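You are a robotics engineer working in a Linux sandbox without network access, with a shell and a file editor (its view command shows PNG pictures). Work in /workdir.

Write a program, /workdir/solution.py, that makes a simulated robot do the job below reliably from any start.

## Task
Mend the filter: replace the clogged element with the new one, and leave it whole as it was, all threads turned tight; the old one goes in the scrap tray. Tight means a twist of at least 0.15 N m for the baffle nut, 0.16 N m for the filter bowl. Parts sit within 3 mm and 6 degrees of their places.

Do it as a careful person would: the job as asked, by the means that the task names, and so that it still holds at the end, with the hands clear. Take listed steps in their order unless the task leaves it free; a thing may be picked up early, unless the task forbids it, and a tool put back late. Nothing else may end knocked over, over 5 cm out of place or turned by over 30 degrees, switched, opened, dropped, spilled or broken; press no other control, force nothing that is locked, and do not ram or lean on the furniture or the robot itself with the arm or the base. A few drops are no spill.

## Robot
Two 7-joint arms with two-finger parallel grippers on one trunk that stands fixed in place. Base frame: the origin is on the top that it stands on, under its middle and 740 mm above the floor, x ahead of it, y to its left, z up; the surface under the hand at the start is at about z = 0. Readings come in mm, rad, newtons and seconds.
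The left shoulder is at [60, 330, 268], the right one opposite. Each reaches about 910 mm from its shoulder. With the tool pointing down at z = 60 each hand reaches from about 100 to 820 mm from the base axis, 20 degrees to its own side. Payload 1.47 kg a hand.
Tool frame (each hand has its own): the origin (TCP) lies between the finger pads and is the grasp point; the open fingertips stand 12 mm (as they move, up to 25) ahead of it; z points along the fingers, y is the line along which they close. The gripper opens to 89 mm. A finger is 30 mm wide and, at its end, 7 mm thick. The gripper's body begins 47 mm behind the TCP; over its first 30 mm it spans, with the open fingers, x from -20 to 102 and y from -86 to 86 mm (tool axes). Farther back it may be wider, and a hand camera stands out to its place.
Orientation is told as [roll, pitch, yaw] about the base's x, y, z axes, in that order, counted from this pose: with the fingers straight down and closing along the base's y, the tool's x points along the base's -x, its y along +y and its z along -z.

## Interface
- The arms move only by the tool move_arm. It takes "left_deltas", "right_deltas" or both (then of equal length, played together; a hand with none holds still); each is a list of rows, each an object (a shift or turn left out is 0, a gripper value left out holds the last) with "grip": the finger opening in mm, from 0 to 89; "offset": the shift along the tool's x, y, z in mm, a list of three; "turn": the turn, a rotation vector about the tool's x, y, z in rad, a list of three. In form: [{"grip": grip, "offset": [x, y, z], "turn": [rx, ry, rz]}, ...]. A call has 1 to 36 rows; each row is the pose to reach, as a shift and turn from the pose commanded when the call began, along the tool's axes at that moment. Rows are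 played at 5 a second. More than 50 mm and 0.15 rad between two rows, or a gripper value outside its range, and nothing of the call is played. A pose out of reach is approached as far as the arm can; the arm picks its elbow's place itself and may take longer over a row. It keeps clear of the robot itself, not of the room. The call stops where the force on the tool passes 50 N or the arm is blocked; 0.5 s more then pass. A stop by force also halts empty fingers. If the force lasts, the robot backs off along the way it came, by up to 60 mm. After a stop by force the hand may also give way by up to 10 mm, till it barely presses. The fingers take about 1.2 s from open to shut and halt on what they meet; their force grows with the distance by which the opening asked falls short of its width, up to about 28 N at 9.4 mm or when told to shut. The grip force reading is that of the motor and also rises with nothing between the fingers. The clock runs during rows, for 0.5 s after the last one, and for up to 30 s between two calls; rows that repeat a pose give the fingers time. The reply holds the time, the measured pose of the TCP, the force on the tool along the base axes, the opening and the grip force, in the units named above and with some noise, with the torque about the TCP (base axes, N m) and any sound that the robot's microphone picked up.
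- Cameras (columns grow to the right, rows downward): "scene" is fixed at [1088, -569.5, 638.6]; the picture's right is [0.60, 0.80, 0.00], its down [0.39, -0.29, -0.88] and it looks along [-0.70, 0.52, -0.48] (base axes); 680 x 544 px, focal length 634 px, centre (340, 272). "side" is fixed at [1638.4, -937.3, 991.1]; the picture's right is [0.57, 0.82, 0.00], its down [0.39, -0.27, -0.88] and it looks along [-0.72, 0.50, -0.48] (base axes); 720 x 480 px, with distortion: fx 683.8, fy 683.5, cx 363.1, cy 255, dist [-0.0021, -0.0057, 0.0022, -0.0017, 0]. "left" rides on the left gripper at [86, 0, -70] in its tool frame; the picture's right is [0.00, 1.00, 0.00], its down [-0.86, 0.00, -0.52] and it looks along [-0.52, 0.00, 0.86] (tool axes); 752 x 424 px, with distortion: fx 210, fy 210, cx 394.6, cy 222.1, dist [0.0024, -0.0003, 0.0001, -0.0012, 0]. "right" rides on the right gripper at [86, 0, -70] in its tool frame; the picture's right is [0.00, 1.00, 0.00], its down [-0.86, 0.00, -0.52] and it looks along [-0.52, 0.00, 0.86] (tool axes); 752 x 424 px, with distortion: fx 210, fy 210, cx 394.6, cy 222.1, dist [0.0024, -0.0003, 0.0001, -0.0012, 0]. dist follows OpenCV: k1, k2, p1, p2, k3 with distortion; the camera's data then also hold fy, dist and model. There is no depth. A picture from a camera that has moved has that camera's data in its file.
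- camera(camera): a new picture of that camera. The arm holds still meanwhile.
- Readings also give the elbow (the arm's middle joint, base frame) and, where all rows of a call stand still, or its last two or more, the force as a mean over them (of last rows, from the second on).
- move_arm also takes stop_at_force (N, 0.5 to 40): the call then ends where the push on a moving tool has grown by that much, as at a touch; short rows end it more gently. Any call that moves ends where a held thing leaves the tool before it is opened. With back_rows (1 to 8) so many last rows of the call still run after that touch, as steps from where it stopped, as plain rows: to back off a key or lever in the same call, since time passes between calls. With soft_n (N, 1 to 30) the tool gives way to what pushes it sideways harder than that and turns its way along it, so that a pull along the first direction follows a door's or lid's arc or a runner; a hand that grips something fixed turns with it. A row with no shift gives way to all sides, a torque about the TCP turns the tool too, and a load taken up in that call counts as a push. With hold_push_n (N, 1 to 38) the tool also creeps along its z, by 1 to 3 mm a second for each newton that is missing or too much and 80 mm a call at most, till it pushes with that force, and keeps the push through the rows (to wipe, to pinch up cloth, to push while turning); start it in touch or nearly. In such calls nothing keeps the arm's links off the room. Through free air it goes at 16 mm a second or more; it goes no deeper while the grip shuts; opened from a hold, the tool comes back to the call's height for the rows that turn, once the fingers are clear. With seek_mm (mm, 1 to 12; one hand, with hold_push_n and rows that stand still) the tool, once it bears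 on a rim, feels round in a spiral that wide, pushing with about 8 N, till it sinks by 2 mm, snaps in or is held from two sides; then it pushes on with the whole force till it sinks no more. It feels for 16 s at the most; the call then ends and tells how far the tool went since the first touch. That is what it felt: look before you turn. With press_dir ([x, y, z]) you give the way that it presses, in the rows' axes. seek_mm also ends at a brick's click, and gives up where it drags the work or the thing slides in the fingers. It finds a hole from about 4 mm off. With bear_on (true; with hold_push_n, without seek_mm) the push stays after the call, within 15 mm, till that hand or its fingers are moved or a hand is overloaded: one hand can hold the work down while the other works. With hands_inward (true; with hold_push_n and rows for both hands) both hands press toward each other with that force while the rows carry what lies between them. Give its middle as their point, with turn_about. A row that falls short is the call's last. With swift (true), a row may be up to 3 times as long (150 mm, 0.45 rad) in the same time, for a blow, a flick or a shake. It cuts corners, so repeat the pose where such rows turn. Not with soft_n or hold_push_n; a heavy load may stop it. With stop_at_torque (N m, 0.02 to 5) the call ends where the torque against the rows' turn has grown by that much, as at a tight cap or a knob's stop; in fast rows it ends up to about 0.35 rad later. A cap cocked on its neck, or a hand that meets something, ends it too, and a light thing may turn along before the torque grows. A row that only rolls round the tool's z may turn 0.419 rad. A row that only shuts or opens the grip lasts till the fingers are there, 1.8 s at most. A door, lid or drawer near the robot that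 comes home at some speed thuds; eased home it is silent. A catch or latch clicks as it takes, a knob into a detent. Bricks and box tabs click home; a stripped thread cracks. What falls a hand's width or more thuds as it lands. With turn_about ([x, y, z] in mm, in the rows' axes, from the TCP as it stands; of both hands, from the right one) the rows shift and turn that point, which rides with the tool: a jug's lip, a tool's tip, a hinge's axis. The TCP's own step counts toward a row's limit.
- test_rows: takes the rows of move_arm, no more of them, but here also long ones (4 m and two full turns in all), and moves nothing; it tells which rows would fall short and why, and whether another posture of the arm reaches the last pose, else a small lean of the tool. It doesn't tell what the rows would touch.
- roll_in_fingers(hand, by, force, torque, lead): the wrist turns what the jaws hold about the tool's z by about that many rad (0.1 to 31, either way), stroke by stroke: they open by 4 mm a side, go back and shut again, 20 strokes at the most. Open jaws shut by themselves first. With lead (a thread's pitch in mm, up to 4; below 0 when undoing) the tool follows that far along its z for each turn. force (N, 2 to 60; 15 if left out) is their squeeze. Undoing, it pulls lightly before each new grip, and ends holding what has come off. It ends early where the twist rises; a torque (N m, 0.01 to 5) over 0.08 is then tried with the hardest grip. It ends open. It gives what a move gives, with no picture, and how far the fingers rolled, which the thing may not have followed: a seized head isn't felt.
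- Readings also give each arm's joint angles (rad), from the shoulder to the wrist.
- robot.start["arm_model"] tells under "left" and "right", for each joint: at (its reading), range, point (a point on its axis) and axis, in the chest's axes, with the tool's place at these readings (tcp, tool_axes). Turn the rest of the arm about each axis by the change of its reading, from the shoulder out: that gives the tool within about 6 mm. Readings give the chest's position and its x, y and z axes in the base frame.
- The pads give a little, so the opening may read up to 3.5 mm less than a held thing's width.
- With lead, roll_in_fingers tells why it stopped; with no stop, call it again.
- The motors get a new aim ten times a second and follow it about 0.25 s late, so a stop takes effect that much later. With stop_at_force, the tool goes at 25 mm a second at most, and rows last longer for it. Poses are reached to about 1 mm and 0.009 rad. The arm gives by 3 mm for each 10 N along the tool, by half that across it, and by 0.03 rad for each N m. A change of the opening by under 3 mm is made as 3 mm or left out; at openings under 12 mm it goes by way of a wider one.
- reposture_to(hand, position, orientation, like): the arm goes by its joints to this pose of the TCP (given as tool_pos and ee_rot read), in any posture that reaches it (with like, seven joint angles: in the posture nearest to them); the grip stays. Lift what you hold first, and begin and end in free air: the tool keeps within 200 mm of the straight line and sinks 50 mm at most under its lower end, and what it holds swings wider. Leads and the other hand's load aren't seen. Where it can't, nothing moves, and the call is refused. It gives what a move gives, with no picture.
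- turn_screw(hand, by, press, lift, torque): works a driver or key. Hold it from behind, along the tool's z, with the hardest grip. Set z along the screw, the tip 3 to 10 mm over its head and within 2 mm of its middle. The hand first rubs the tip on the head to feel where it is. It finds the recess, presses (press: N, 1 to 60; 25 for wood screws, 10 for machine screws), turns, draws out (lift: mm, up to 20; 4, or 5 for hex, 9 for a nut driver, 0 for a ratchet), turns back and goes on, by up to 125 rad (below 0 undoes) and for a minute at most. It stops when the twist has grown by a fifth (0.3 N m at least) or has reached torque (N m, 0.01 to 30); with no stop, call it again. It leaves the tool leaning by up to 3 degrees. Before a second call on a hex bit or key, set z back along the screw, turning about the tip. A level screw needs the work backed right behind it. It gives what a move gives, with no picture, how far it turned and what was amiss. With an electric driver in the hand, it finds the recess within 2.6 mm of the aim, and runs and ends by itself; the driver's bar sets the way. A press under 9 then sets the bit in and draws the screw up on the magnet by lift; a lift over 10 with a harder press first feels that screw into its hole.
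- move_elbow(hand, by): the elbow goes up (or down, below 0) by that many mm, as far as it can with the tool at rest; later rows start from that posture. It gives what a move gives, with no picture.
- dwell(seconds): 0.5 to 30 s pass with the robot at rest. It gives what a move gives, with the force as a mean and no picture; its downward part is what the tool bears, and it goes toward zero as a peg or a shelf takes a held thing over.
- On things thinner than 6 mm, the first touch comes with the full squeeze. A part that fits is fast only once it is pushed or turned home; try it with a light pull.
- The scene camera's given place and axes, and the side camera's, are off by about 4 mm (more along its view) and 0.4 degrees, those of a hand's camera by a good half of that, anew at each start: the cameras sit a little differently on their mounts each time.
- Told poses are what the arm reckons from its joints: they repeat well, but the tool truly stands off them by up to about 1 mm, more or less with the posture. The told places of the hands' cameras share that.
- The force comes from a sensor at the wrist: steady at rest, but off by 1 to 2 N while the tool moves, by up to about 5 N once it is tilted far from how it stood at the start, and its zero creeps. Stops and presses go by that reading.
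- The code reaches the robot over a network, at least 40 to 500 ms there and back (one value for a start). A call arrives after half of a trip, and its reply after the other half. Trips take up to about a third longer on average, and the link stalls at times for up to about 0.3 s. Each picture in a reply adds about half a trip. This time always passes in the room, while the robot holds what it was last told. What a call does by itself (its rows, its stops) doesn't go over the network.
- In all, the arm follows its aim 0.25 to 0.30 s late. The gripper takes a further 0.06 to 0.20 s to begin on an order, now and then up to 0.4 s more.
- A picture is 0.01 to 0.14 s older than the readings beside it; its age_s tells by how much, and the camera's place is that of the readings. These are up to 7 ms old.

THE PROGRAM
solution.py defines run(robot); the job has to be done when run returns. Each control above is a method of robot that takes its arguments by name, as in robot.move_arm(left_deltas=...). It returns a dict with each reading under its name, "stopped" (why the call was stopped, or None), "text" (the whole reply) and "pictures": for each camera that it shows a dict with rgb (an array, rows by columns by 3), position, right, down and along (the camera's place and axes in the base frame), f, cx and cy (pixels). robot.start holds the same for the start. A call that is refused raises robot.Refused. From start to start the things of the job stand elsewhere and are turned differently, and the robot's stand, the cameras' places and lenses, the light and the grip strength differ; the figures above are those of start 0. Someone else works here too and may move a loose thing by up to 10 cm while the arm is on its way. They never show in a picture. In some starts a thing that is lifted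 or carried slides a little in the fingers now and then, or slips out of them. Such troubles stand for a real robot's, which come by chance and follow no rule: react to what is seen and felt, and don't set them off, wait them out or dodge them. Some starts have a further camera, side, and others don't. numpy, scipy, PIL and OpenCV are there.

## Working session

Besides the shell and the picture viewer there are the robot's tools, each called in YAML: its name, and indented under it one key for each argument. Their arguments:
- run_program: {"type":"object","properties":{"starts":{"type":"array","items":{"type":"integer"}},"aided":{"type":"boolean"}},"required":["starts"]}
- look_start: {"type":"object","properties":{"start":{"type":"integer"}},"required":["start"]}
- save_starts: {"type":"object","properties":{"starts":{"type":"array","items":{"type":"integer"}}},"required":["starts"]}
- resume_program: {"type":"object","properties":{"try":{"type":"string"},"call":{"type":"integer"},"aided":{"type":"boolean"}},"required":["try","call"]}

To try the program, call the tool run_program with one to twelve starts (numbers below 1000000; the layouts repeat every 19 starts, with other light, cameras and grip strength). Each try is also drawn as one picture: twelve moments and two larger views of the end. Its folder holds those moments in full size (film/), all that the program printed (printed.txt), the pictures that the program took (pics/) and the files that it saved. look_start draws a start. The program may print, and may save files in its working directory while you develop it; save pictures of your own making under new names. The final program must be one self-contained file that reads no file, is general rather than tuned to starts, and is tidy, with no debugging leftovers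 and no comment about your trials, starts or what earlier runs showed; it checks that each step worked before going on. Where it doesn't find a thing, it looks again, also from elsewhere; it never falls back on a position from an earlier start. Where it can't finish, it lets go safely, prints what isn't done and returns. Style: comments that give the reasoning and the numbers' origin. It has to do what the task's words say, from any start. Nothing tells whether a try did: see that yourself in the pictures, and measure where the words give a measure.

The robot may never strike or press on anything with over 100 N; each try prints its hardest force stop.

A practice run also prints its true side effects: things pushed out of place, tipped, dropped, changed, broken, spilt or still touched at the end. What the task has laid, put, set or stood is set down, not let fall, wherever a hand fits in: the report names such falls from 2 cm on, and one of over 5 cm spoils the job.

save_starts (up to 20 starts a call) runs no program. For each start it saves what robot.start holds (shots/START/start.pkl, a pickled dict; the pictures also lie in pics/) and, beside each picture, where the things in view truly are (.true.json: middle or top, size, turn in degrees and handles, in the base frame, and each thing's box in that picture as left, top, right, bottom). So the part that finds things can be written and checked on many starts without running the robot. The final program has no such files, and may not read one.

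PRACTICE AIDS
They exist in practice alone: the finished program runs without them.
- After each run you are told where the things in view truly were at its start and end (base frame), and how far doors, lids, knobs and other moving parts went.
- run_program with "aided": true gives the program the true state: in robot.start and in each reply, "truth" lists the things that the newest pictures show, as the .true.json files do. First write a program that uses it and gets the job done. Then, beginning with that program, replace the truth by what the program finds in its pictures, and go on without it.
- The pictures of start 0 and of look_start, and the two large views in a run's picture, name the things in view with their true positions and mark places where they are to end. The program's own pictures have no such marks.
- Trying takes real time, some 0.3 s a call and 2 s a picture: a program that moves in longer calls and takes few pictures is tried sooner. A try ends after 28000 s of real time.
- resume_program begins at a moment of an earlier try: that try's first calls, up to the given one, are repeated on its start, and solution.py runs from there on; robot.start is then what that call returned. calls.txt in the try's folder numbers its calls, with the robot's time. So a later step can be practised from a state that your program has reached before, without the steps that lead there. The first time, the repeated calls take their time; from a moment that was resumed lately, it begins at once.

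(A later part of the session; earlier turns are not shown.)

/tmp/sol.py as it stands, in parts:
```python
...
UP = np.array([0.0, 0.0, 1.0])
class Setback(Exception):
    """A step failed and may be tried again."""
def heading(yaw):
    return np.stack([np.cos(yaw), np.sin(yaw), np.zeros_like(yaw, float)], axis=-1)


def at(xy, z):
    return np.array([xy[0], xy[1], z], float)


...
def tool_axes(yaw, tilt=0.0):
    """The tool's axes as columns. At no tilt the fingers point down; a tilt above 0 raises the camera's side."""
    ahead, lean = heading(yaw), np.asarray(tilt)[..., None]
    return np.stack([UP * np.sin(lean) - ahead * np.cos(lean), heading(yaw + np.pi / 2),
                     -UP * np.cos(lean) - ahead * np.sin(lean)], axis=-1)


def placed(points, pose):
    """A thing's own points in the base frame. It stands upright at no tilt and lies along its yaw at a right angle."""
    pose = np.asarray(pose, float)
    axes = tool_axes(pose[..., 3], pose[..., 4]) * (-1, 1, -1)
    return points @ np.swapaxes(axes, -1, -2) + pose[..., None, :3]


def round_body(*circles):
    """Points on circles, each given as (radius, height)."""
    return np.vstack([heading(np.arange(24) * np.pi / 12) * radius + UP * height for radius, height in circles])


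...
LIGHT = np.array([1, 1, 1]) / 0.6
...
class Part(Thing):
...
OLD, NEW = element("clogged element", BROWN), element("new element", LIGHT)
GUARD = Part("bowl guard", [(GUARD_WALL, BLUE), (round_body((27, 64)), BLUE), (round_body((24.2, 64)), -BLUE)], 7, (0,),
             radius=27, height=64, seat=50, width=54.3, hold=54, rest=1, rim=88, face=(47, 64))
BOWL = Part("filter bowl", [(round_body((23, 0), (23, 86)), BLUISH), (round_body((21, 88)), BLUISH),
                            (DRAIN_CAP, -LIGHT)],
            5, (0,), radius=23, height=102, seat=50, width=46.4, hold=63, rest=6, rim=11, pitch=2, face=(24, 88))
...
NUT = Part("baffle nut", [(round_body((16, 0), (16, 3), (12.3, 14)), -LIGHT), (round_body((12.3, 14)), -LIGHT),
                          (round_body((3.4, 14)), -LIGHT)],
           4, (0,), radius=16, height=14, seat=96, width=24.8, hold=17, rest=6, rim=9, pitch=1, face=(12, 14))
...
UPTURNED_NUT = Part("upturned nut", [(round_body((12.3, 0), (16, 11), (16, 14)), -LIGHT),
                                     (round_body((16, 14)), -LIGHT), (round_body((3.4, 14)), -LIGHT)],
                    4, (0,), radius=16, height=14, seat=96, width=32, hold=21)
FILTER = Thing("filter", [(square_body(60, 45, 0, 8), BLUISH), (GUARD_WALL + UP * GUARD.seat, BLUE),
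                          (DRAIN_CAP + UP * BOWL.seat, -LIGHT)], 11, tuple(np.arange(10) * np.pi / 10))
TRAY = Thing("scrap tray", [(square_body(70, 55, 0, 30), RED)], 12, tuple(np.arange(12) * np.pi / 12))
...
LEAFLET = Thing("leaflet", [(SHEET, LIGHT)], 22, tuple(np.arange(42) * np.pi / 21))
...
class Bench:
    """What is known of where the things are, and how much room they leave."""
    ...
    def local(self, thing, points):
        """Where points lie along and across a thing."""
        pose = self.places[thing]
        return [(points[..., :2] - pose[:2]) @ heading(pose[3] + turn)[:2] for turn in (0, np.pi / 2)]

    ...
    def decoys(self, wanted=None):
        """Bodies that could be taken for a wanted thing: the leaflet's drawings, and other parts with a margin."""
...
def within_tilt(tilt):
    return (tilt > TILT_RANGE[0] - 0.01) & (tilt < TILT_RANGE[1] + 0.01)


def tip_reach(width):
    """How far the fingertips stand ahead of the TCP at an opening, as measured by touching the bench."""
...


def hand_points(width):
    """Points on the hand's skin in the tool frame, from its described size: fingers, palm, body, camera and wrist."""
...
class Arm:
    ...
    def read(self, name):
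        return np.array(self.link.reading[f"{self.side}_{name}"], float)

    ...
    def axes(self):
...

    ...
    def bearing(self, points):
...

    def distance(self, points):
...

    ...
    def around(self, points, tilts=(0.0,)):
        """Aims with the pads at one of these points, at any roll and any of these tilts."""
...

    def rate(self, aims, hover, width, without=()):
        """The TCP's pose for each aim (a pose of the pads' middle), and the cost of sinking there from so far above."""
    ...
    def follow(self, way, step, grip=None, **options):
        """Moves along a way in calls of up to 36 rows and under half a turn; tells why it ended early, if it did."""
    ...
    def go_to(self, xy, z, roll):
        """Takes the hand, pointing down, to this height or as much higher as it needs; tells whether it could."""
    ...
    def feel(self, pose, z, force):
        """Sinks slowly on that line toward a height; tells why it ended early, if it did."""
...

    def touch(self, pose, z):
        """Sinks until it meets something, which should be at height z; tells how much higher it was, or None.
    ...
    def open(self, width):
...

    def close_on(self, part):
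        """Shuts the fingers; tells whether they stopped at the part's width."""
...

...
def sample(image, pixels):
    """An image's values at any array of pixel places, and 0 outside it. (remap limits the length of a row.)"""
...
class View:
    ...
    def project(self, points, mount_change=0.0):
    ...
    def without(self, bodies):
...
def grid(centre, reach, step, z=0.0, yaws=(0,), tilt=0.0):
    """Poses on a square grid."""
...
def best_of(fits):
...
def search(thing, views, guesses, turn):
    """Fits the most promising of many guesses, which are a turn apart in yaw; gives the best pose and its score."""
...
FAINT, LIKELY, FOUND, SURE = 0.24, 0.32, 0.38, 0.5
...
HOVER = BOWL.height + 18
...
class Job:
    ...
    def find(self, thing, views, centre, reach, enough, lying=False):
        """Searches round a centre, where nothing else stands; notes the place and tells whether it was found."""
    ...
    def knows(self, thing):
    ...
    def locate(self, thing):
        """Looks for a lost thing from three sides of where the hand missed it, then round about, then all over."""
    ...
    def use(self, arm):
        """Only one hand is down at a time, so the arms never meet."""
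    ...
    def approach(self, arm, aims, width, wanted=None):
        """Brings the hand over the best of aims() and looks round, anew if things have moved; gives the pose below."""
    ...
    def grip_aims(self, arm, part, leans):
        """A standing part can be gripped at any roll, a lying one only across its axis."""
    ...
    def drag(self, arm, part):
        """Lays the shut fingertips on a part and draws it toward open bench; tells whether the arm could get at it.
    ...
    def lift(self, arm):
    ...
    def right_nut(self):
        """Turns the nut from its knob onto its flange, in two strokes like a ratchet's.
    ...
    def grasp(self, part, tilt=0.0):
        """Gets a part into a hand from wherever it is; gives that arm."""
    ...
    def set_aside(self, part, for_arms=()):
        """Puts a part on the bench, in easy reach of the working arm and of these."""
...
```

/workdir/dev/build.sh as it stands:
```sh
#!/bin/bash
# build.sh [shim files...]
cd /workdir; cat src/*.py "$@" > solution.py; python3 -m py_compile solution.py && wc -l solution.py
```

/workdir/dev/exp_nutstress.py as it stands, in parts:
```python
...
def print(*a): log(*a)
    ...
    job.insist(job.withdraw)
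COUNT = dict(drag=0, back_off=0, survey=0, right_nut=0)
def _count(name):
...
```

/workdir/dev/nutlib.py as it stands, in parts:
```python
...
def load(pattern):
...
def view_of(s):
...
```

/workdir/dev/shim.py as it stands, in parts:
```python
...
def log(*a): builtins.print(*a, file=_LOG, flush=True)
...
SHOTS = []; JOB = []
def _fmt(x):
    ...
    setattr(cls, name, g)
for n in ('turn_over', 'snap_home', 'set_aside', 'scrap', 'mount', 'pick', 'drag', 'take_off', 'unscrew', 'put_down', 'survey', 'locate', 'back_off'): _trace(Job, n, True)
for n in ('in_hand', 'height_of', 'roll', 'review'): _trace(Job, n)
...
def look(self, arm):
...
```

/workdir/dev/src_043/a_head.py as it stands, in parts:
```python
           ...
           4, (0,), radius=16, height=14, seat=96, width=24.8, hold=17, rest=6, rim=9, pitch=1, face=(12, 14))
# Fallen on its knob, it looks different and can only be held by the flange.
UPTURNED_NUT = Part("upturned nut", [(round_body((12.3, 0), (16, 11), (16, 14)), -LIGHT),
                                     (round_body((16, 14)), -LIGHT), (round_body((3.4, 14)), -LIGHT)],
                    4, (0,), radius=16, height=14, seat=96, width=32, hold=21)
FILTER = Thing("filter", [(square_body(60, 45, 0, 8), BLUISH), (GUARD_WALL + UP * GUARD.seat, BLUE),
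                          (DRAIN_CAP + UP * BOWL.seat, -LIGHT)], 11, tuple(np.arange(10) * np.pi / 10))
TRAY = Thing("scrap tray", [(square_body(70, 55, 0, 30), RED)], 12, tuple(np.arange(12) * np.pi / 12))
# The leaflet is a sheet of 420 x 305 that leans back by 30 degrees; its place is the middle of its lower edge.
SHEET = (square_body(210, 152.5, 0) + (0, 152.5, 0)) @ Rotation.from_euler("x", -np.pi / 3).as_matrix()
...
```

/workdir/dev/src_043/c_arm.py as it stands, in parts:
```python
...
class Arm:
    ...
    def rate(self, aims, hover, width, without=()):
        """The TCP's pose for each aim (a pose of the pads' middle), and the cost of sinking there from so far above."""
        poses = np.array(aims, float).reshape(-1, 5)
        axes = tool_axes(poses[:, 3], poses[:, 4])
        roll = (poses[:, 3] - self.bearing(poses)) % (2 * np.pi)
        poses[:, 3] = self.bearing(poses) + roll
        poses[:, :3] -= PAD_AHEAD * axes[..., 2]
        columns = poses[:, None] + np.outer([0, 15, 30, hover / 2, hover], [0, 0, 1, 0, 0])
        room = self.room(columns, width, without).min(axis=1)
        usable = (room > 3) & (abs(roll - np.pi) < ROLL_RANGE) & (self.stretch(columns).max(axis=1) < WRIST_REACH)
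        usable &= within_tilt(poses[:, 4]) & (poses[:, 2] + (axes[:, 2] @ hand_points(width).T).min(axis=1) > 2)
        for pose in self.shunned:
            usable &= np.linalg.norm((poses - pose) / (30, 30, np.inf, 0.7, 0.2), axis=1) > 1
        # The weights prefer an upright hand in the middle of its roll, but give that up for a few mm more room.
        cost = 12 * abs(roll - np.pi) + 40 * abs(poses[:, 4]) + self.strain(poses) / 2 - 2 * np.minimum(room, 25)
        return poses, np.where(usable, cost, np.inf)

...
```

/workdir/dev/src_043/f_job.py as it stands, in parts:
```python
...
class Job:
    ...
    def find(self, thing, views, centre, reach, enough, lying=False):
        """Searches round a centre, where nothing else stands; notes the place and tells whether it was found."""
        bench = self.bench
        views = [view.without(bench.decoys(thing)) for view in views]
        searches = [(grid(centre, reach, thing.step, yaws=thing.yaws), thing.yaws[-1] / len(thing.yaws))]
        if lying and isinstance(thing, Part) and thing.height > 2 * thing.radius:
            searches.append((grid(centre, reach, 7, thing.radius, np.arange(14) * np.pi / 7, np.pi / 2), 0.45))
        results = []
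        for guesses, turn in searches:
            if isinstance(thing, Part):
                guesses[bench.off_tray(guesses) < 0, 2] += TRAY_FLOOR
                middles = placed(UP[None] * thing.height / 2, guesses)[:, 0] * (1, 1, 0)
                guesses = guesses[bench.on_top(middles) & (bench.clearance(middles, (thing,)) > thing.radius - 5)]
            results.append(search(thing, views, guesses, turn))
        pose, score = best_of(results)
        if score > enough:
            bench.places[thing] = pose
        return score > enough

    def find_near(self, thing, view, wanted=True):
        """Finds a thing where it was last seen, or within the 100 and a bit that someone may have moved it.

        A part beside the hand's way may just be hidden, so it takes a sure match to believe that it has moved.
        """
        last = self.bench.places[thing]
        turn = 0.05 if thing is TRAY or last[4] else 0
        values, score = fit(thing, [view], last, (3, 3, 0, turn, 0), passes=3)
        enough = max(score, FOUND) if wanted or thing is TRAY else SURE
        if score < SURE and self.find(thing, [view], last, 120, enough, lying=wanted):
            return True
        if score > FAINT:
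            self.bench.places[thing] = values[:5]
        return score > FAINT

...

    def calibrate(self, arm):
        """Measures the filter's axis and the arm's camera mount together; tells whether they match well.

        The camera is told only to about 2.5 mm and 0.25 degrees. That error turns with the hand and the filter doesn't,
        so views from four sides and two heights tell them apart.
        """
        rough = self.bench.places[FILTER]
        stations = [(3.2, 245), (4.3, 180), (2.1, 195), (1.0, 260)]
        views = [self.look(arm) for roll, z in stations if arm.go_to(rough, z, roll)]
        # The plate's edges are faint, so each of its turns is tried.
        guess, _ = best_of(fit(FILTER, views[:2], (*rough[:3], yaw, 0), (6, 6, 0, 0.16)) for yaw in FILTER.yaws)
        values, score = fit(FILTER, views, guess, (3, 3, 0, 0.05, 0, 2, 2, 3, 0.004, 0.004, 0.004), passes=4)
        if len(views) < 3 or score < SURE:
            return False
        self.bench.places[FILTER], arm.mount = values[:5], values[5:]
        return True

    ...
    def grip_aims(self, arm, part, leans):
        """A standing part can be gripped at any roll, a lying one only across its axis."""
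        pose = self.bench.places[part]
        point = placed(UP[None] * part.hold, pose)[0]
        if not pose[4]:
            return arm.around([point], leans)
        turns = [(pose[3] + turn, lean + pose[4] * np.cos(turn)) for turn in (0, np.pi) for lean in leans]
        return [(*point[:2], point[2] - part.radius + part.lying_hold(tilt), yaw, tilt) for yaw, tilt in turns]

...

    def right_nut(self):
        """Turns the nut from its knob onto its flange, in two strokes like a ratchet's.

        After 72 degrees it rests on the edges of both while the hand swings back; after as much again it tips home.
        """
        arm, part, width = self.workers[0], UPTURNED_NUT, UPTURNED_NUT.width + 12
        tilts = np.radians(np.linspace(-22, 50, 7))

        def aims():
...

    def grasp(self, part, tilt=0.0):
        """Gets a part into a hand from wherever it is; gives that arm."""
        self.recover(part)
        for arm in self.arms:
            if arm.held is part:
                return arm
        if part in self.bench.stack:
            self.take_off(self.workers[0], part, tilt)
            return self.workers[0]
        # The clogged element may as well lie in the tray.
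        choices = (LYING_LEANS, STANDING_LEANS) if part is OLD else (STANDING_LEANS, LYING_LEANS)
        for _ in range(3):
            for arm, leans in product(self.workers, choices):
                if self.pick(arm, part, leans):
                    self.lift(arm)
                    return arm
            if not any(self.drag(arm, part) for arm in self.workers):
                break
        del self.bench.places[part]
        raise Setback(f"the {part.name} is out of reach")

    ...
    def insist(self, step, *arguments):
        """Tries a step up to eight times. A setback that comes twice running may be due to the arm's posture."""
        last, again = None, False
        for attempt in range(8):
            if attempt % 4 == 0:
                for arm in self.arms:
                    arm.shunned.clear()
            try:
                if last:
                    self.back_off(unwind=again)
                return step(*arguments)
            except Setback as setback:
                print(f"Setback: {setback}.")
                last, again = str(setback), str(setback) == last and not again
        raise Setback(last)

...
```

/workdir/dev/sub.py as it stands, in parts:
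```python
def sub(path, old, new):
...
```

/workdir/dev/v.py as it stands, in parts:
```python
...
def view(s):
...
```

View /tmp/nuts.png

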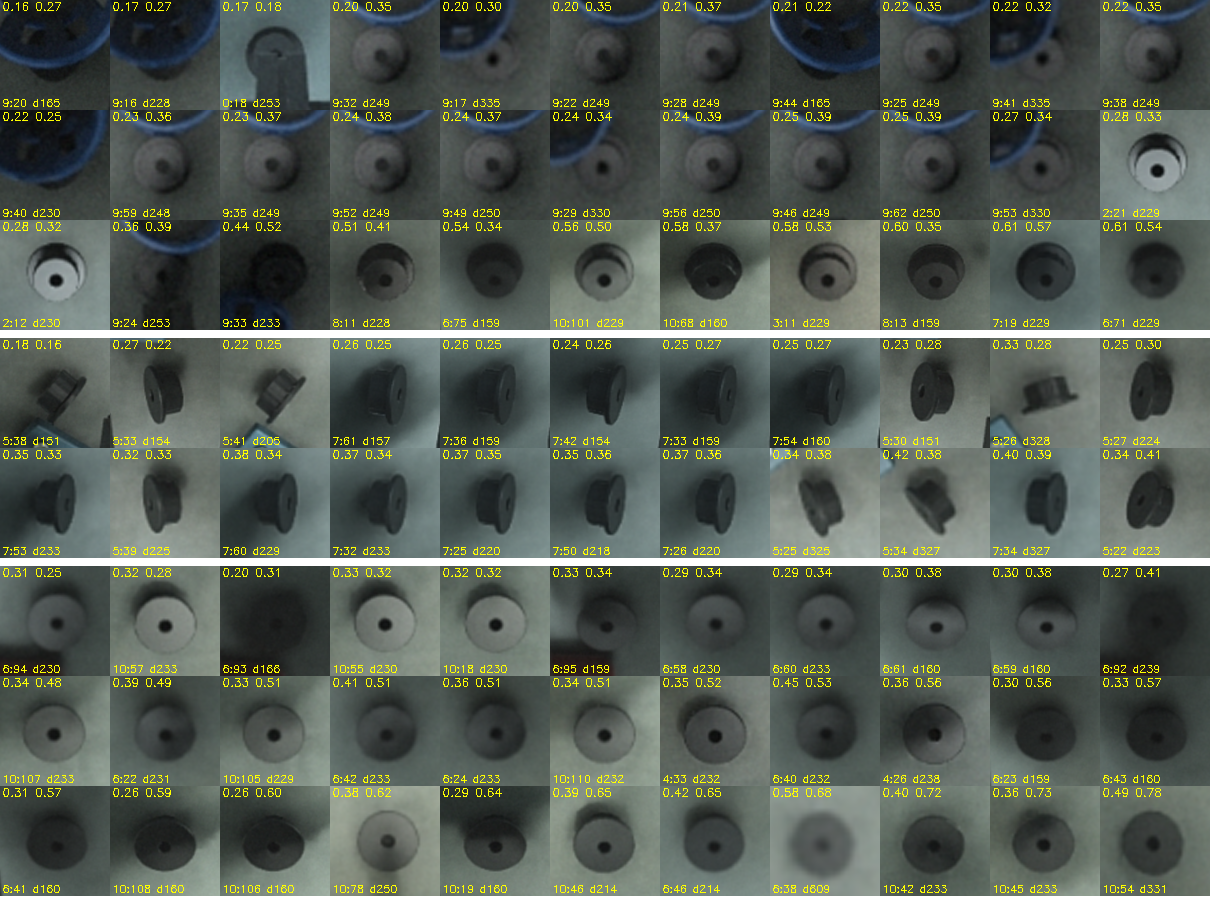

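```bash
cd /workdir && awk '/DROPPED/{f=1} f' runs/044_start9/log.txt | grep -v "^   shot" | cut -c1-150 | sed -n 48,110p
```

```text
>> pick left baffle nut _
-- plan _ 120 48.8 -> None cpu 0.1
>> drag left baffle nut
-- plan _ 120 0 -> [521.64, 242.03, 35.7, 3.53, 0.49] cpu 0.0
  566.2 l move [522.0, 241.6, 156.0] roll=3.72 t=0.49 w=0.0 F=[1.2, -0.1, 0.1] J=[0.1, 0.2, -0.7] 
   fit baffle nut [535.72, 249.4, 0.0, 0.0, 0.0] d [-0.02, 1.54, 0.0] s=0.32
   search baffle nut 3439 [540.06, 239.55, 0.0, 0.0, 0.0] s=0.18
   fit bowl guard [579.83, 257.16, 0.0, 0.0, 0.0] d [0.15, -0.35, 0.0] s=0.59
-- review left baffle nut -> False cpu 0.6
  569.6 l move [521.2, 242.4, 50.9] roll=3.72 t=0.49 w=0.0 F=[1.0, -0.2, -0.2] J=[0.1, 0.1, -1.3] 
  571.4 l move [522.1, 241.5, 39.4] roll=3.72 t=0.49 w=0.0 F=[1.1, -0.2, 0.0] J=[0.1, 0.1, -1.4] ["stopped in row 5 (left hand): the force on the tool
  574.6 l move [505.4, 233.8, 28.7] roll=3.75 t=0.50 w=0.0 F=[-0.1, 0.9, 5.7] J=[0.1, 0.1, -1.5] 
  577.7 l move [504.9, 234.9, 153.2] roll=3.75 t=0.49 w=0.0 F=[1.0, -0.3, -0.2] J=[0.1, 0.1, -0.7] 
   fit baffle nut [531.36, 235.89, 0.0, 0.0, 0.0] d [9.48, -6.23, 0.0] s=0.35
   search baffle nut 3439 [531.39, 235.99, 0.0, 0.0, 0.0] s=0.35
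   fit bowl guard [579.51, 257.24, 0.0, 0.0, 0.0] d [-0.32, 0.09, 0.0] s=0.62
   fit filter bowl [378.74, 60.39, 0.0, 0.0, 0.0] d [0.0, 0.0, 0.0] s=0.00
   search filter bowl 2401 [492.34, -49.66, 0.0, 0.0, 0.0] s=0.03
-- review left baffle nut -> True cpu 1.0
>> pick left baffle nut _
-- plan _ 120 48.8 -> [531.36, 235.89, 29.0, 0.75, 0.0] cpu 0.0
  585.9 l move [529.4, 235.6, 149.1] roll=1.21 t=0.05 w=48.4 F=[0.7, 1.0, -0.5] J=[0.4, -0.2, 0.1] 
  588.3 l move [531.5, 235.6, 149.6] roll=0.95 t=-0.01 w=48.4 F=[0.9, 1.1, -0.7] J=[0.4, -0.2, 0.0] 
   fit baffle nut [529.42, 241.23, 0.0, 0.0, 0.0] d [-1.94, 5.34, 0.0] s=0.23
   search baffle nut 3439 [537.55, 246.12, 0.0, 0.0, 0.0] s=0.50
   fit bowl guard [579.6, 256.74, 0.0, 0.0, 0.0] d [0.09, -0.51, 0.0] s=0.47
   search bowl guard 1129 [579.5, 256.64, 0.0, 0.0, 0.0] s=0.44
-- review left baffle nut -> True cpu 1.1
-- plan _ 120 48.8 -> None cpu 0.0
>> pick left baffle nut _
-- plan _ 120 48.8 -> None cpu 0.1
>> drag left baffle nut
-- plan _ 120 0 -> [523.45, 240.28, 35.7, 3.53, 0.49] cpu 0.0
  596.8 l move [524.3, 240.2, 154.8] roll=3.46 t=0.45 w=0.0 F=[1.1, -0.3, -0.2] J=[0.2, -0.0, -0.5] 
  599.2 l move [522.8, 240.4, 156.4] roll=3.72 t=0.48 w=0.0 F=[1.1, -0.2, -0.2] J=[0.2, 0.1, -0.7] 
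   fit baffle nut [538.59, 247.84, 0.0, 0.0, 0.0] d [1.04, 1.72, 0.0] s=0.36
   search baffle nut 3438 [538.47, 247.65, 0.0, 0.0, 0.0] s=0.32
   fit bowl guard [579.11, 258.38, 0.0, 0.0, 0.0] d [-0.5, 1.64, 0.0] s=0.61
-- review left baffle nut -> False cpu 0.6
  602.5 l move [523.9, 239.9, 50.8] roll=3.73 t=0.49 w=0.0 F=[1.0, -0.3, -0.2] J=[0.3, -0.1, -1.3] 
  604.4 l move [523.2, 240.6, 38.7] roll=3.73 t=0.48 w=0.0 F=[0.9, -0.2, -0.4] J=[0.3, -0.1, -1.3] ["stopped in row 5 (left hand): the force on the to
  607.6 l move [506.3, 233.2, 28.5] roll=3.75 t=0.49 w=0.0 F=[0.7, 0.2, 4.6] J=[0.3, -0.1, -1.5] 
  610.6 l move [506.2, 232.5, 153.0] roll=3.75 t=0.49 w=0.0 F=[1.1, -0.4, -0.4] J=[0.3, -0.0, -0.8] 
   fit baffle nut [533.13, 236.35, 0.0, 0.0, 0.0] d [9.44, -4.03, 0.0] s=0.32
   search baffle nut 3440 [533.16, 236.38, 0.0, 0.0, 0.0] s=0.32
   fit bowl guard [580.24, 257.84, 0.0, 0.0, 0.0] d [1.14, -0.53, 0.0] s=0.62
   fit filter bowl [378.74, 60.39, 0.0, 0.0, 0.0] d [0.0, 0.0, 0.0] s=0.00
   search filter bowl 2401 [495.56, 101.65, 0.0, 0.0, 0.0] s=0.03
-- review left baffle nut -> True cpu 0.9
>> pick left baffle nut _
-- plan _ 120 48.8 -> [533.13, 236.35, 29.0, 0.75, 0.0] cpu 0.0
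  618.8 l move [530.3, 236.4, 149.9] roll=1.21 t=0.05 w=49.3 F=[0.5, 0.9, -0.8] J=[0.5, -0.3, 0.1] 
  621.2 l move [533.2, 236.8, 148.8] roll=0.95 t=-0.00 w=49.3 F=[0.6, 1.0, -0.9] J=[0.5, -0.3, 0.0] 
   fit baffle nut [538.54, 245.47, 0.0, 0.0, 0.0] d [5.41, 9.12, 0.0] s=0.43
   search baffle nut 3437 [538.62, 245.56, 0.0, 0.0, 0.0] s=0.48
   fit bowl guard [580.63, 257.2, 0.0, 0.0, 0.0] d [0.38, -0.64, 0.0] s=0.47
   search bowl guard 1128 [580.53, 257.15, 0.0, 0.0, 0.0] s=0.44
-- review left baffle nut -> True cpu 1.1
-- plan _ 120 48.8 -> None cpu 0.0
>> pick left baffle nut _
-- plan _ 120 48.8 -> None cpu 0.1
>> drag left baffle nut
-- plan _ 120 0 -> [524.52, 239.72, 35.7, 3.53, 0.49] cpu 0.0
```

```bash
cd /workdir && cat > /tmp/t.py <<'E'
import sys; sys.path.insert(0,'/workdir/dev')
from nutlib import *
from multiprocessing import Pool
S=load('runs/044_*/shots.pkl')
def tip(*c): return placed(round_body(*c)-1.5*UP,(0,0,15.6,0,1.9))
H=tip((16,0),(16,3),(12.3,14)); F=tip((16,0),(16,3)); K=tip((12.3,3),(12.3,14))
Y=tuple(np.arange(12)*np.pi/6)
def mk(ps): return Part('t',[(p,-LIGHT) for p in ps],6,Y,radius=16,height=31,seat=96,width=32,hold=21)
MOD=dict(H=mk([H]),HFK=mk([H,F,K]),FK=mk([F,K]),HF=mk([H,F]))
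def one(i):
    s=S[i]; c=np.array(s['nut']['centre'],float); v=view_of(s)
    d=np.linalg.norm(c-v.position); p=v.project(c[None])
    if sample(v.clear,p)[0]<1 or d>420: return None
    g=c+np.array([1.7,-2.2,0])
    r={'N':search(NUT,[v],grid(g,40,4),0)}
    for k,m in MOD.items(): r[k]=search(m,[v],grid(g,40,6,yaws=Y),Y[-1]/len(Y))
    return i,d,r
if __name__=='__main__':
    R=[r for r in Pool(8).map(one,range(len(S))) if r]
    pickle.dump(R,open('/tmp/R.pkl','wb'))
    for cls,test in (('up',lambda t:t<30),('side',lambda t:30<t<150),('over',lambda t:t>150)):
        rr=[r for r in R if test(S[r[0]]['nut']['tilt'])]; print(cls,len(rr))
        for k in ['N',*MOD]:
            sc=np.array([r[2][k][1] for r in rr]); n=np.array([r[2]['N'][1] for r in rr])
            print('  ',k,np.percentile(sc,[0,10,50,90,100]).round(2),'minus N',np.percentile(sc-n,[0,10,50,90,100]).round(2), 'wins>0.38:',int(np.sum((sc>n)&(sc>0.38))))
E
nproc; OMP_NUM_THREADS=1 OPENBLAS_NUM_THREADS=1 python3 /tmp/t.py
```

```text
2
up 205
   N [0.22 0.32 0.56 0.62 0.66] minus N [0. 0. 0. 0. 0.] wins>0.38: 0
   H [0.32 0.37 0.62 0.72 0.81] minus N [-0.06  0.    0.08  0.14  0.21] wins>0.38: 168
   HFK [0.21 0.32 0.48 0.59 0.74] minus N [-0.18 -0.11 -0.05  0.02  0.1 ] wins>0.38: 15
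   FK [0.2  0.3  0.44 0.54 0.71] minus N [-0.23 -0.16 -0.09  0.01  0.11] wins>0.38: 4
   HF [0.25 0.39 0.56 0.65 0.8 ] minus N [-0.12 -0.05  0.02  0.1   0.17] wins>0.38: 129
side 56
   N [0.22 0.25 0.34 0.4  0.49] minus N [0. 0. 0. 0. 0.] wins>0.38: 0
   H [0.35 0.45 0.71 0.77 0.85] minus N [0.14 0.17 0.35 0.44 0.49] wins>0.38: 54
   HFK [0.3  0.35 0.53 0.64 0.66] minus N [0.05 0.1  0.19 0.27 0.31] wins>0.38: 48
   FK [0.29 0.32 0.46 0.58 0.64] minus N [0.03 0.06 0.13 0.21 0.29] wins>0.38: 46
   HF [0.34 0.39 0.58 0.67 0.82] minus N [0.06 0.13 0.24 0.32 0.35] wins>0.38: 51
over 65
   N [0.18 0.26 0.34 0.44 0.57] minus N [0. 0. 0. 0. 0.] wins>0.38: 0
   H [0.26 0.34 0.57 0.71 0.78] minus N [-0.03  0.04  0.21  0.32  0.38] wins>0.38: 56
   HFK [0.2  0.24 0.39 0.5  0.63] minus N [-0.13 -0.07  0.05  0.14  0.21] wins>0.38: 32
   FK [0.18 0.25 0.35 0.43 0.57] minus N [-0.14 -0.08 -0.02  0.1   0.14] wins>0.38: 18
   HF [0.23 0.31 0.49 0.62 0.77] minus N [-0.09 -0.02  0.14  0.27  0.35] wins>0.38: 42
```

```bash
cd /workdir && cat > /tmp/t2.py <<'E'
import sys,time; sys.path.insert(0,'/workdir/dev')
from nutlib import *
from multiprocessing import Pool
S=[s for s in load('runs/044_*/shots.pkl') if s['tag'] in ('locate','survey') and 'filter' in s['places']]
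def tip(*c): return placed(round_body(*c)-1.5*UP,(0,0,15.6,0,1.9))
H=tip((16,0),(16,3),(12.3,14)); F=tip((16,0),(16,3)); K=tip((12.3,3),(12.3,14))
Y=tuple(np.arange(12)*np.pi/6)
T=Part('t',[(p,-LIGHT) for p in (H,F,K)],6,Y,radius=16,height=31,seat=96,width=32,hold=21)
BY={t.name:t for t in (OLD,NEW,GUARD,BOWL,FILTER,TRAY,LEAFLET)}
def one(i):
    s=S[i]; c=np.array(s['nut']['centre'],float); v=view_of(s)
    job=Job.__new__(Job); b=job.bench=Bench(); b.stack=[OLD]; b.places={BY[n]:p for n,p in s['places'].items() if n in BY}
    if LEAFLET in b.places: b.back=np.sign(b.local(FILTER,b.places[LEAFLET])[1])
    out=[]; centre,reach=(s['pos'],200) if s['tag']=='locate' else ((550,0),450)
    sc=[]; _s=sol.search
    def spy(*a):
        r=_s(*a); sc.append(r); return r
    sol.search=spy
    vis=sample(v.clear,v.project(c[None]))[0]>0.99 and np.abs(c[:2]-np.array(centre[:2])).max()<reach
    for m in (NUT,T):
        t=time.process_time()
        job.find(m,[v.without([round_body((30,0),(30,35))+at(c,0)])],centre,reach,9)
        dt=time.process_time()-t
        fp=sc[-1]
        if vis: job.find(m,[v],centre,reach,9); tp=sc[-1][1] if np.linalg.norm(sc[-1][0][:2]-c[:2])<15 else 0
        else: tp=np.nan
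        out+=[fp[1],tp,dt]
    sol.search=_s
    return [s['tag']=='survey',s['nut']['tilt'],*out]
if __name__=='__main__':
    print(len(S)); idx=range(0,len(S),2)
    R=np.array(Pool(2).map(one,idx),float); np.save('/tmp/R2.npy',R)
    for sv in (0,1):
        r=R[R[:,0]==sv]; print('survey' if sv else 'locate',len(r),'cpu',r[:,4].mean().round(1),r[:,7].mean().round(1))
        print('  FP N',np.percentile(r[:,2],[50,90,97,100]).round(2),'T',np.percentile(r[:,5],[50,90,97,100]).round(2))
        for cls,m in (('up',r[:,1]<30),('side',abs(r[:,1]-109)<20),('over',r[:,1]>150)):
            q=r[m&~np.isnan(r[:,3])]
            if len(q): print('  TP',cls,len(q),'N',np.percentile(q[:,3],[10,25,50,90]).round(2),'T',np.percentile(q[:,6],[10,25,50,90]).round(2))
E
time OMP_NUM_THREADS=1 OPENBLAS_NUM_THREADS=1 timeout 570 python3 /tmp/t2.py
```

```text
341
locate 105 cpu 0.5 0.7
  FP N [0.17 0.26 0.32 0.35] T [0.2  0.33 0.36 0.42]
  TP up 20 N [0.22 0.33 0.44 0.61] T [0.   0.21 0.35 0.51]
  TP side 7 N [0.34 0.38 0.41 0.44] T [0.58 0.59 0.61 0.66]
  TP over 2 N [0.26 0.27 0.29 0.33] T [0.03 0.08 0.16 0.29]
survey 66 cpu 0.7 1.6
  FP N [0.28 0.42 0.46 0.47] T [0.35 0.42 0.43 0.44]
  TP up 1 N [0.6 0.6 0.6 0.6] T [0.78 0.78 0.78 0.78]
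  TP over 4 N [0.5  0.54 0.58 0.61] T [0.67 0.68 0.71 0.76]
real	2m55.073s
user	5m33.721s
sys	0m1.875s
```

```bash
cd /workdir && cat dev/sub.py && python3 - <<'E'
import sys; sys.path.insert(0,'dev')
from sub import *
sub(A,'''# Fallen on its knob, it looks different and can only be held by the flange.
''','''# It may fall on its knob, or on the edges of knob and flange with its axis 109 degrees from upright. It then looks
# different and can only be held by the flange, so it counts as another part, whose place is under the flange's middle.
''')
sub(A,'''                    4, (0,), radius=16, height=14, seat=96, width=32, hold=21)
''','''                    4, (0,), radius=16, height=14, seat=96, width=32, hold=21)
TIPPED_NUT = Part("tipped nut", [(placed(body - 1.5 * UP, (0, 0, 15.6, 0, 1.9)), -LIGHT) for body in
                                 (NUT.patches[0][0], round_body((16, 0), (16, 3)), round_body((12.3, 3), (12.3, 14)))],
                  6, tuple(np.arange(12) * np.pi / 6), radius=16, height=31, seat=96, width=32, hold=20)
''')
sub(C,'''        usable &= within_tilt(poses[:, 4]) & (poses[:, 2] + (axes[:, 2] @ hand_points(width).T).min(axis=1) > 2)
''','''        # The fingertips stay 2 off the bench. With a load they are let down by touch, and need no such margin.
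        lowest = poses[:, 2] + (axes[:, 2] @ hand_points(width).T).min(axis=1)
        usable &= within_tilt(poses[:, 4]) & (lowest > (0 if self.held else 2))
''')
sub(F,'''        """Searches round a centre, where nothing else stands; notes the place and tells whether it was found."""
        bench = self.bench
        views = [view.without(bench.decoys(thing)) for view in views]
        searches = [(grid(centre, reach, thing.step, yaws=thing.yaws), thing.yaws[-1] / len(thing.yaws))]
        if lying and isinstance(thing, Part) and thing.height > 2 * thing.radius:
            searches.append((grid(centre, reach, 7, thing.radius, np.arange(14) * np.pi / 7, np.pi / 2), 0.45))
        results = []
        for guesses, turn in searches:
''','''        """Searches round a centre, where nothing else stands; notes the place and gives what it saw there, or None."""
        bench = self.bench
        views = [view.without(bench.decoys(thing)) for view in views]
        forms = (NUT, UPTURNED_NUT, TIPPED_NUT) if thing is NUT and not self.knows(NUT) else (thing,)
        searches = [(form, grid(centre, reach, form.step, yaws=form.yaws), form.yaws[-1] / len(form.yaws))
                    for form in forms]
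        if lying and isinstance(thing, Part) and thing.height > 2 * thing.radius:
            searches.append((thing, grid(centre, reach, 7, thing.radius, np.arange(14) * np.pi / 7, np.pi / 2), 0.45))
        results = []
        for form, guesses, turn in searches:
''')
sub(F,'''            results.append(search(thing, views, guesses, turn))
        pose, score = best_of(results)
        if score > enough:
            bench.places[thing] = pose
        return score > enough
''','''            results.append((*search(form, views, guesses, turn), form))
        pose, score, form = best_of(results)
        if score <= enough:
            return None
        bench.places[thing] = pose
        return form
''')
sub(F,"turn = 0.05 if thing is TRAY or last[4] else 0","turn = 0.05 if len(thing.yaws) > 1 or last[4] else 0")
sub(F,'''    def calibrate(self, arm):
''','''    def inspect_nut(self):
        """Tells which way up the nut lies. From one side its three forms look much alike, so it takes three views."""
        place = self.bench.places[NUT]
        arm = min(self.workers, key=lambda arm: arm.distance(place))
        self.use(arm)
        station = place[:3] - 60 * heading(arm.bearing(place))
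        views = [self.look(arm) for roll in (np.pi, 1.6, 4.7) if arm.go_to(station, HOVER + 30, roll)]
        if views:
            del self.bench.places[NUT]
            form = self.find(NUT, views, place, 24, FAINT)
            if form:
                self.bench.places[form] = self.bench.places.pop(NUT)

    def calibrate(self, arm):
''')
sub(F,'''        if not pose[4]:
            return arm.around([point], leans)
''','''        if not pose[4] and part is not TIPPED_NUT:
            return arm.around([point], leans)
''')
s=open(F).read()
a=s.index('    def right_nut(self):'); b=s.index('    def grasp(self')
s=s[:a]+'''    def right_nut(self, part):
        """Turns the nut by its flange, in strokes of 72 degrees like a ratchet's.

        One stroke takes it from its knob onto its side, where it rests while the hand swings back; the next tips it home.
        """
        arm, width = self.workers[0], part.width + 24
        tilts = np.radians(np.linspace(-22, 50, 7))

        def aims():
            first, last = (np.array(self.grip_aims(arm, part, [tilt])) for tilt in tilts[[0, -1]])
            return first[np.argsort(sum(arm.rate(some, HOVER, width, (part,))[1] for some in (first, last)))[:3]]

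        def pinch(tilt, height):
            # The flange's middle is held this near the fingers' end, so that their corners stay off the bench.
            point = at(place, height) - tool_axes(pose[3], tilt) @ (-3, 0, tip_reach(part.width) - 4)
            return np.array([*point, pose[3], tilt])

        self.set_aside(part)
        pose = self.approach(arm, aims, width, part)
        place = self.bench.places.pop(part)
        if pose is None:
            raise Setback("there is no room to turn the nut over")
        # The heights of the flange's middle before and after each stroke follow from the nut's size.
        strokes = [(12.5, 15.6), (15.6, 10.6)]
        if part is TIPPED_NUT:
            # The knob has to rise, whichever way it points.
            strokes, tilts = strokes[1:], tilts[::-1] if np.cos(pose[3] - place[3]) > 0 else tilts
        swing = [pinch(tilt, 32) for tilt in tilts]
        arm.follow(swing[:1], 30)
        for before, after in strokes:
            start, end = pinch(tilts[0], before), pinch(tilts[-1], after)
            if arm.feel(start, start[2], 6) or not arm.close_on(part) or arm.follow(swing, 10):
                raise Setback("the nut didn't turn over")
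            arm.touch(end, end[2])
            arm.open(width)
            arm.follow(swing[::-1], 10)
        self.lift(arm)

    def recover(self, part):
        """Sees to it that the hands are free for a part, and that one which has got away can be taken again."""
        for arm in self.arms:
            if arm.held not in (None, part):
                self.set_aside(arm.held)
        if part is not NUT:
            return self.locate(part)
        for _ in range(4):
            if self.knows(NUT):
                return
            for form in filter(self.knows, (UPTURNED_NUT, TIPPED_NUT)):
                self.right_nut(form)
            self.locate(NUT)
            self.inspect_nut()
        raise Setback("the nut isn't seen to lie on its flange")

    def make_room(self, part):
        """Moves a taller part that crowds this one, or else this one; tells whether a hand could get at either."""
        places = self.bench.places
        for other in (GUARD, BOWL):
            if other in places and other.height > part.height and np.hypot(*(places[other] - places[part])[:2]) < 100:
                self.set_aside(other)
                return True
        return any(self.drag(arm, part) for arm in self.workers)

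'''+s[b:]
open(F,'w').write(s)
sub(F,"            if not any(self.drag(arm, part) for arm in self.workers):\n","            if not self.make_room(part):\n")
sub(F,'Tries a step up to eight times.','Tries a step up to twelve times.')
sub(F,'for attempt in range(8):','for attempt in range(12):')
E
sed -i "s/for n in ('turn_over',/for n in ('right_nut', 'inspect_nut', 'make_room', 'turn_over',/" dev/shim.py
cat >> dev/exp_nutstress.py <<'E'
_inspect = Job.inspect_nut
def inspect_nut(self):
    _inspect(self)
    t = SHOTS[-1]['truth'].get('baffle nut')
    log('INSPECT', [(p.name, _fmt(v)) for p, v in self.bench.places.items() if 'nut' in p.name], t and (t['centre'], t['tilt'], t['yaw']))
Job.inspect_nut = inspect_nut
E
sed -i "s/COUNT = dict(drag=0, back_off=0, survey=0, right_nut=0)/COUNT = dict(make_room=0, back_off=0, survey=0, right_nut=0)/" dev/exp_nutstress.py
dev/build.sh dev/shim.py dev/exp_nutstress.py; awk 'length>120{print FILENAME": "FNR}' src/*.py
```

```text
def sub(path, old, new):
    s = open(path).read()
    assert s.count(old) == 1, (path, old[:60], s.count(old))
    open(path, 'w').write(s.replace(old, new))
A, C, D, E, F = ('/workdir/src/' + n for n in ('a_head.py', 'c_arm.py', 'd_view.py', 'e_eyes.py', 'f_job.py'))
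1578 solution.py
src/f_job.py: 476
```

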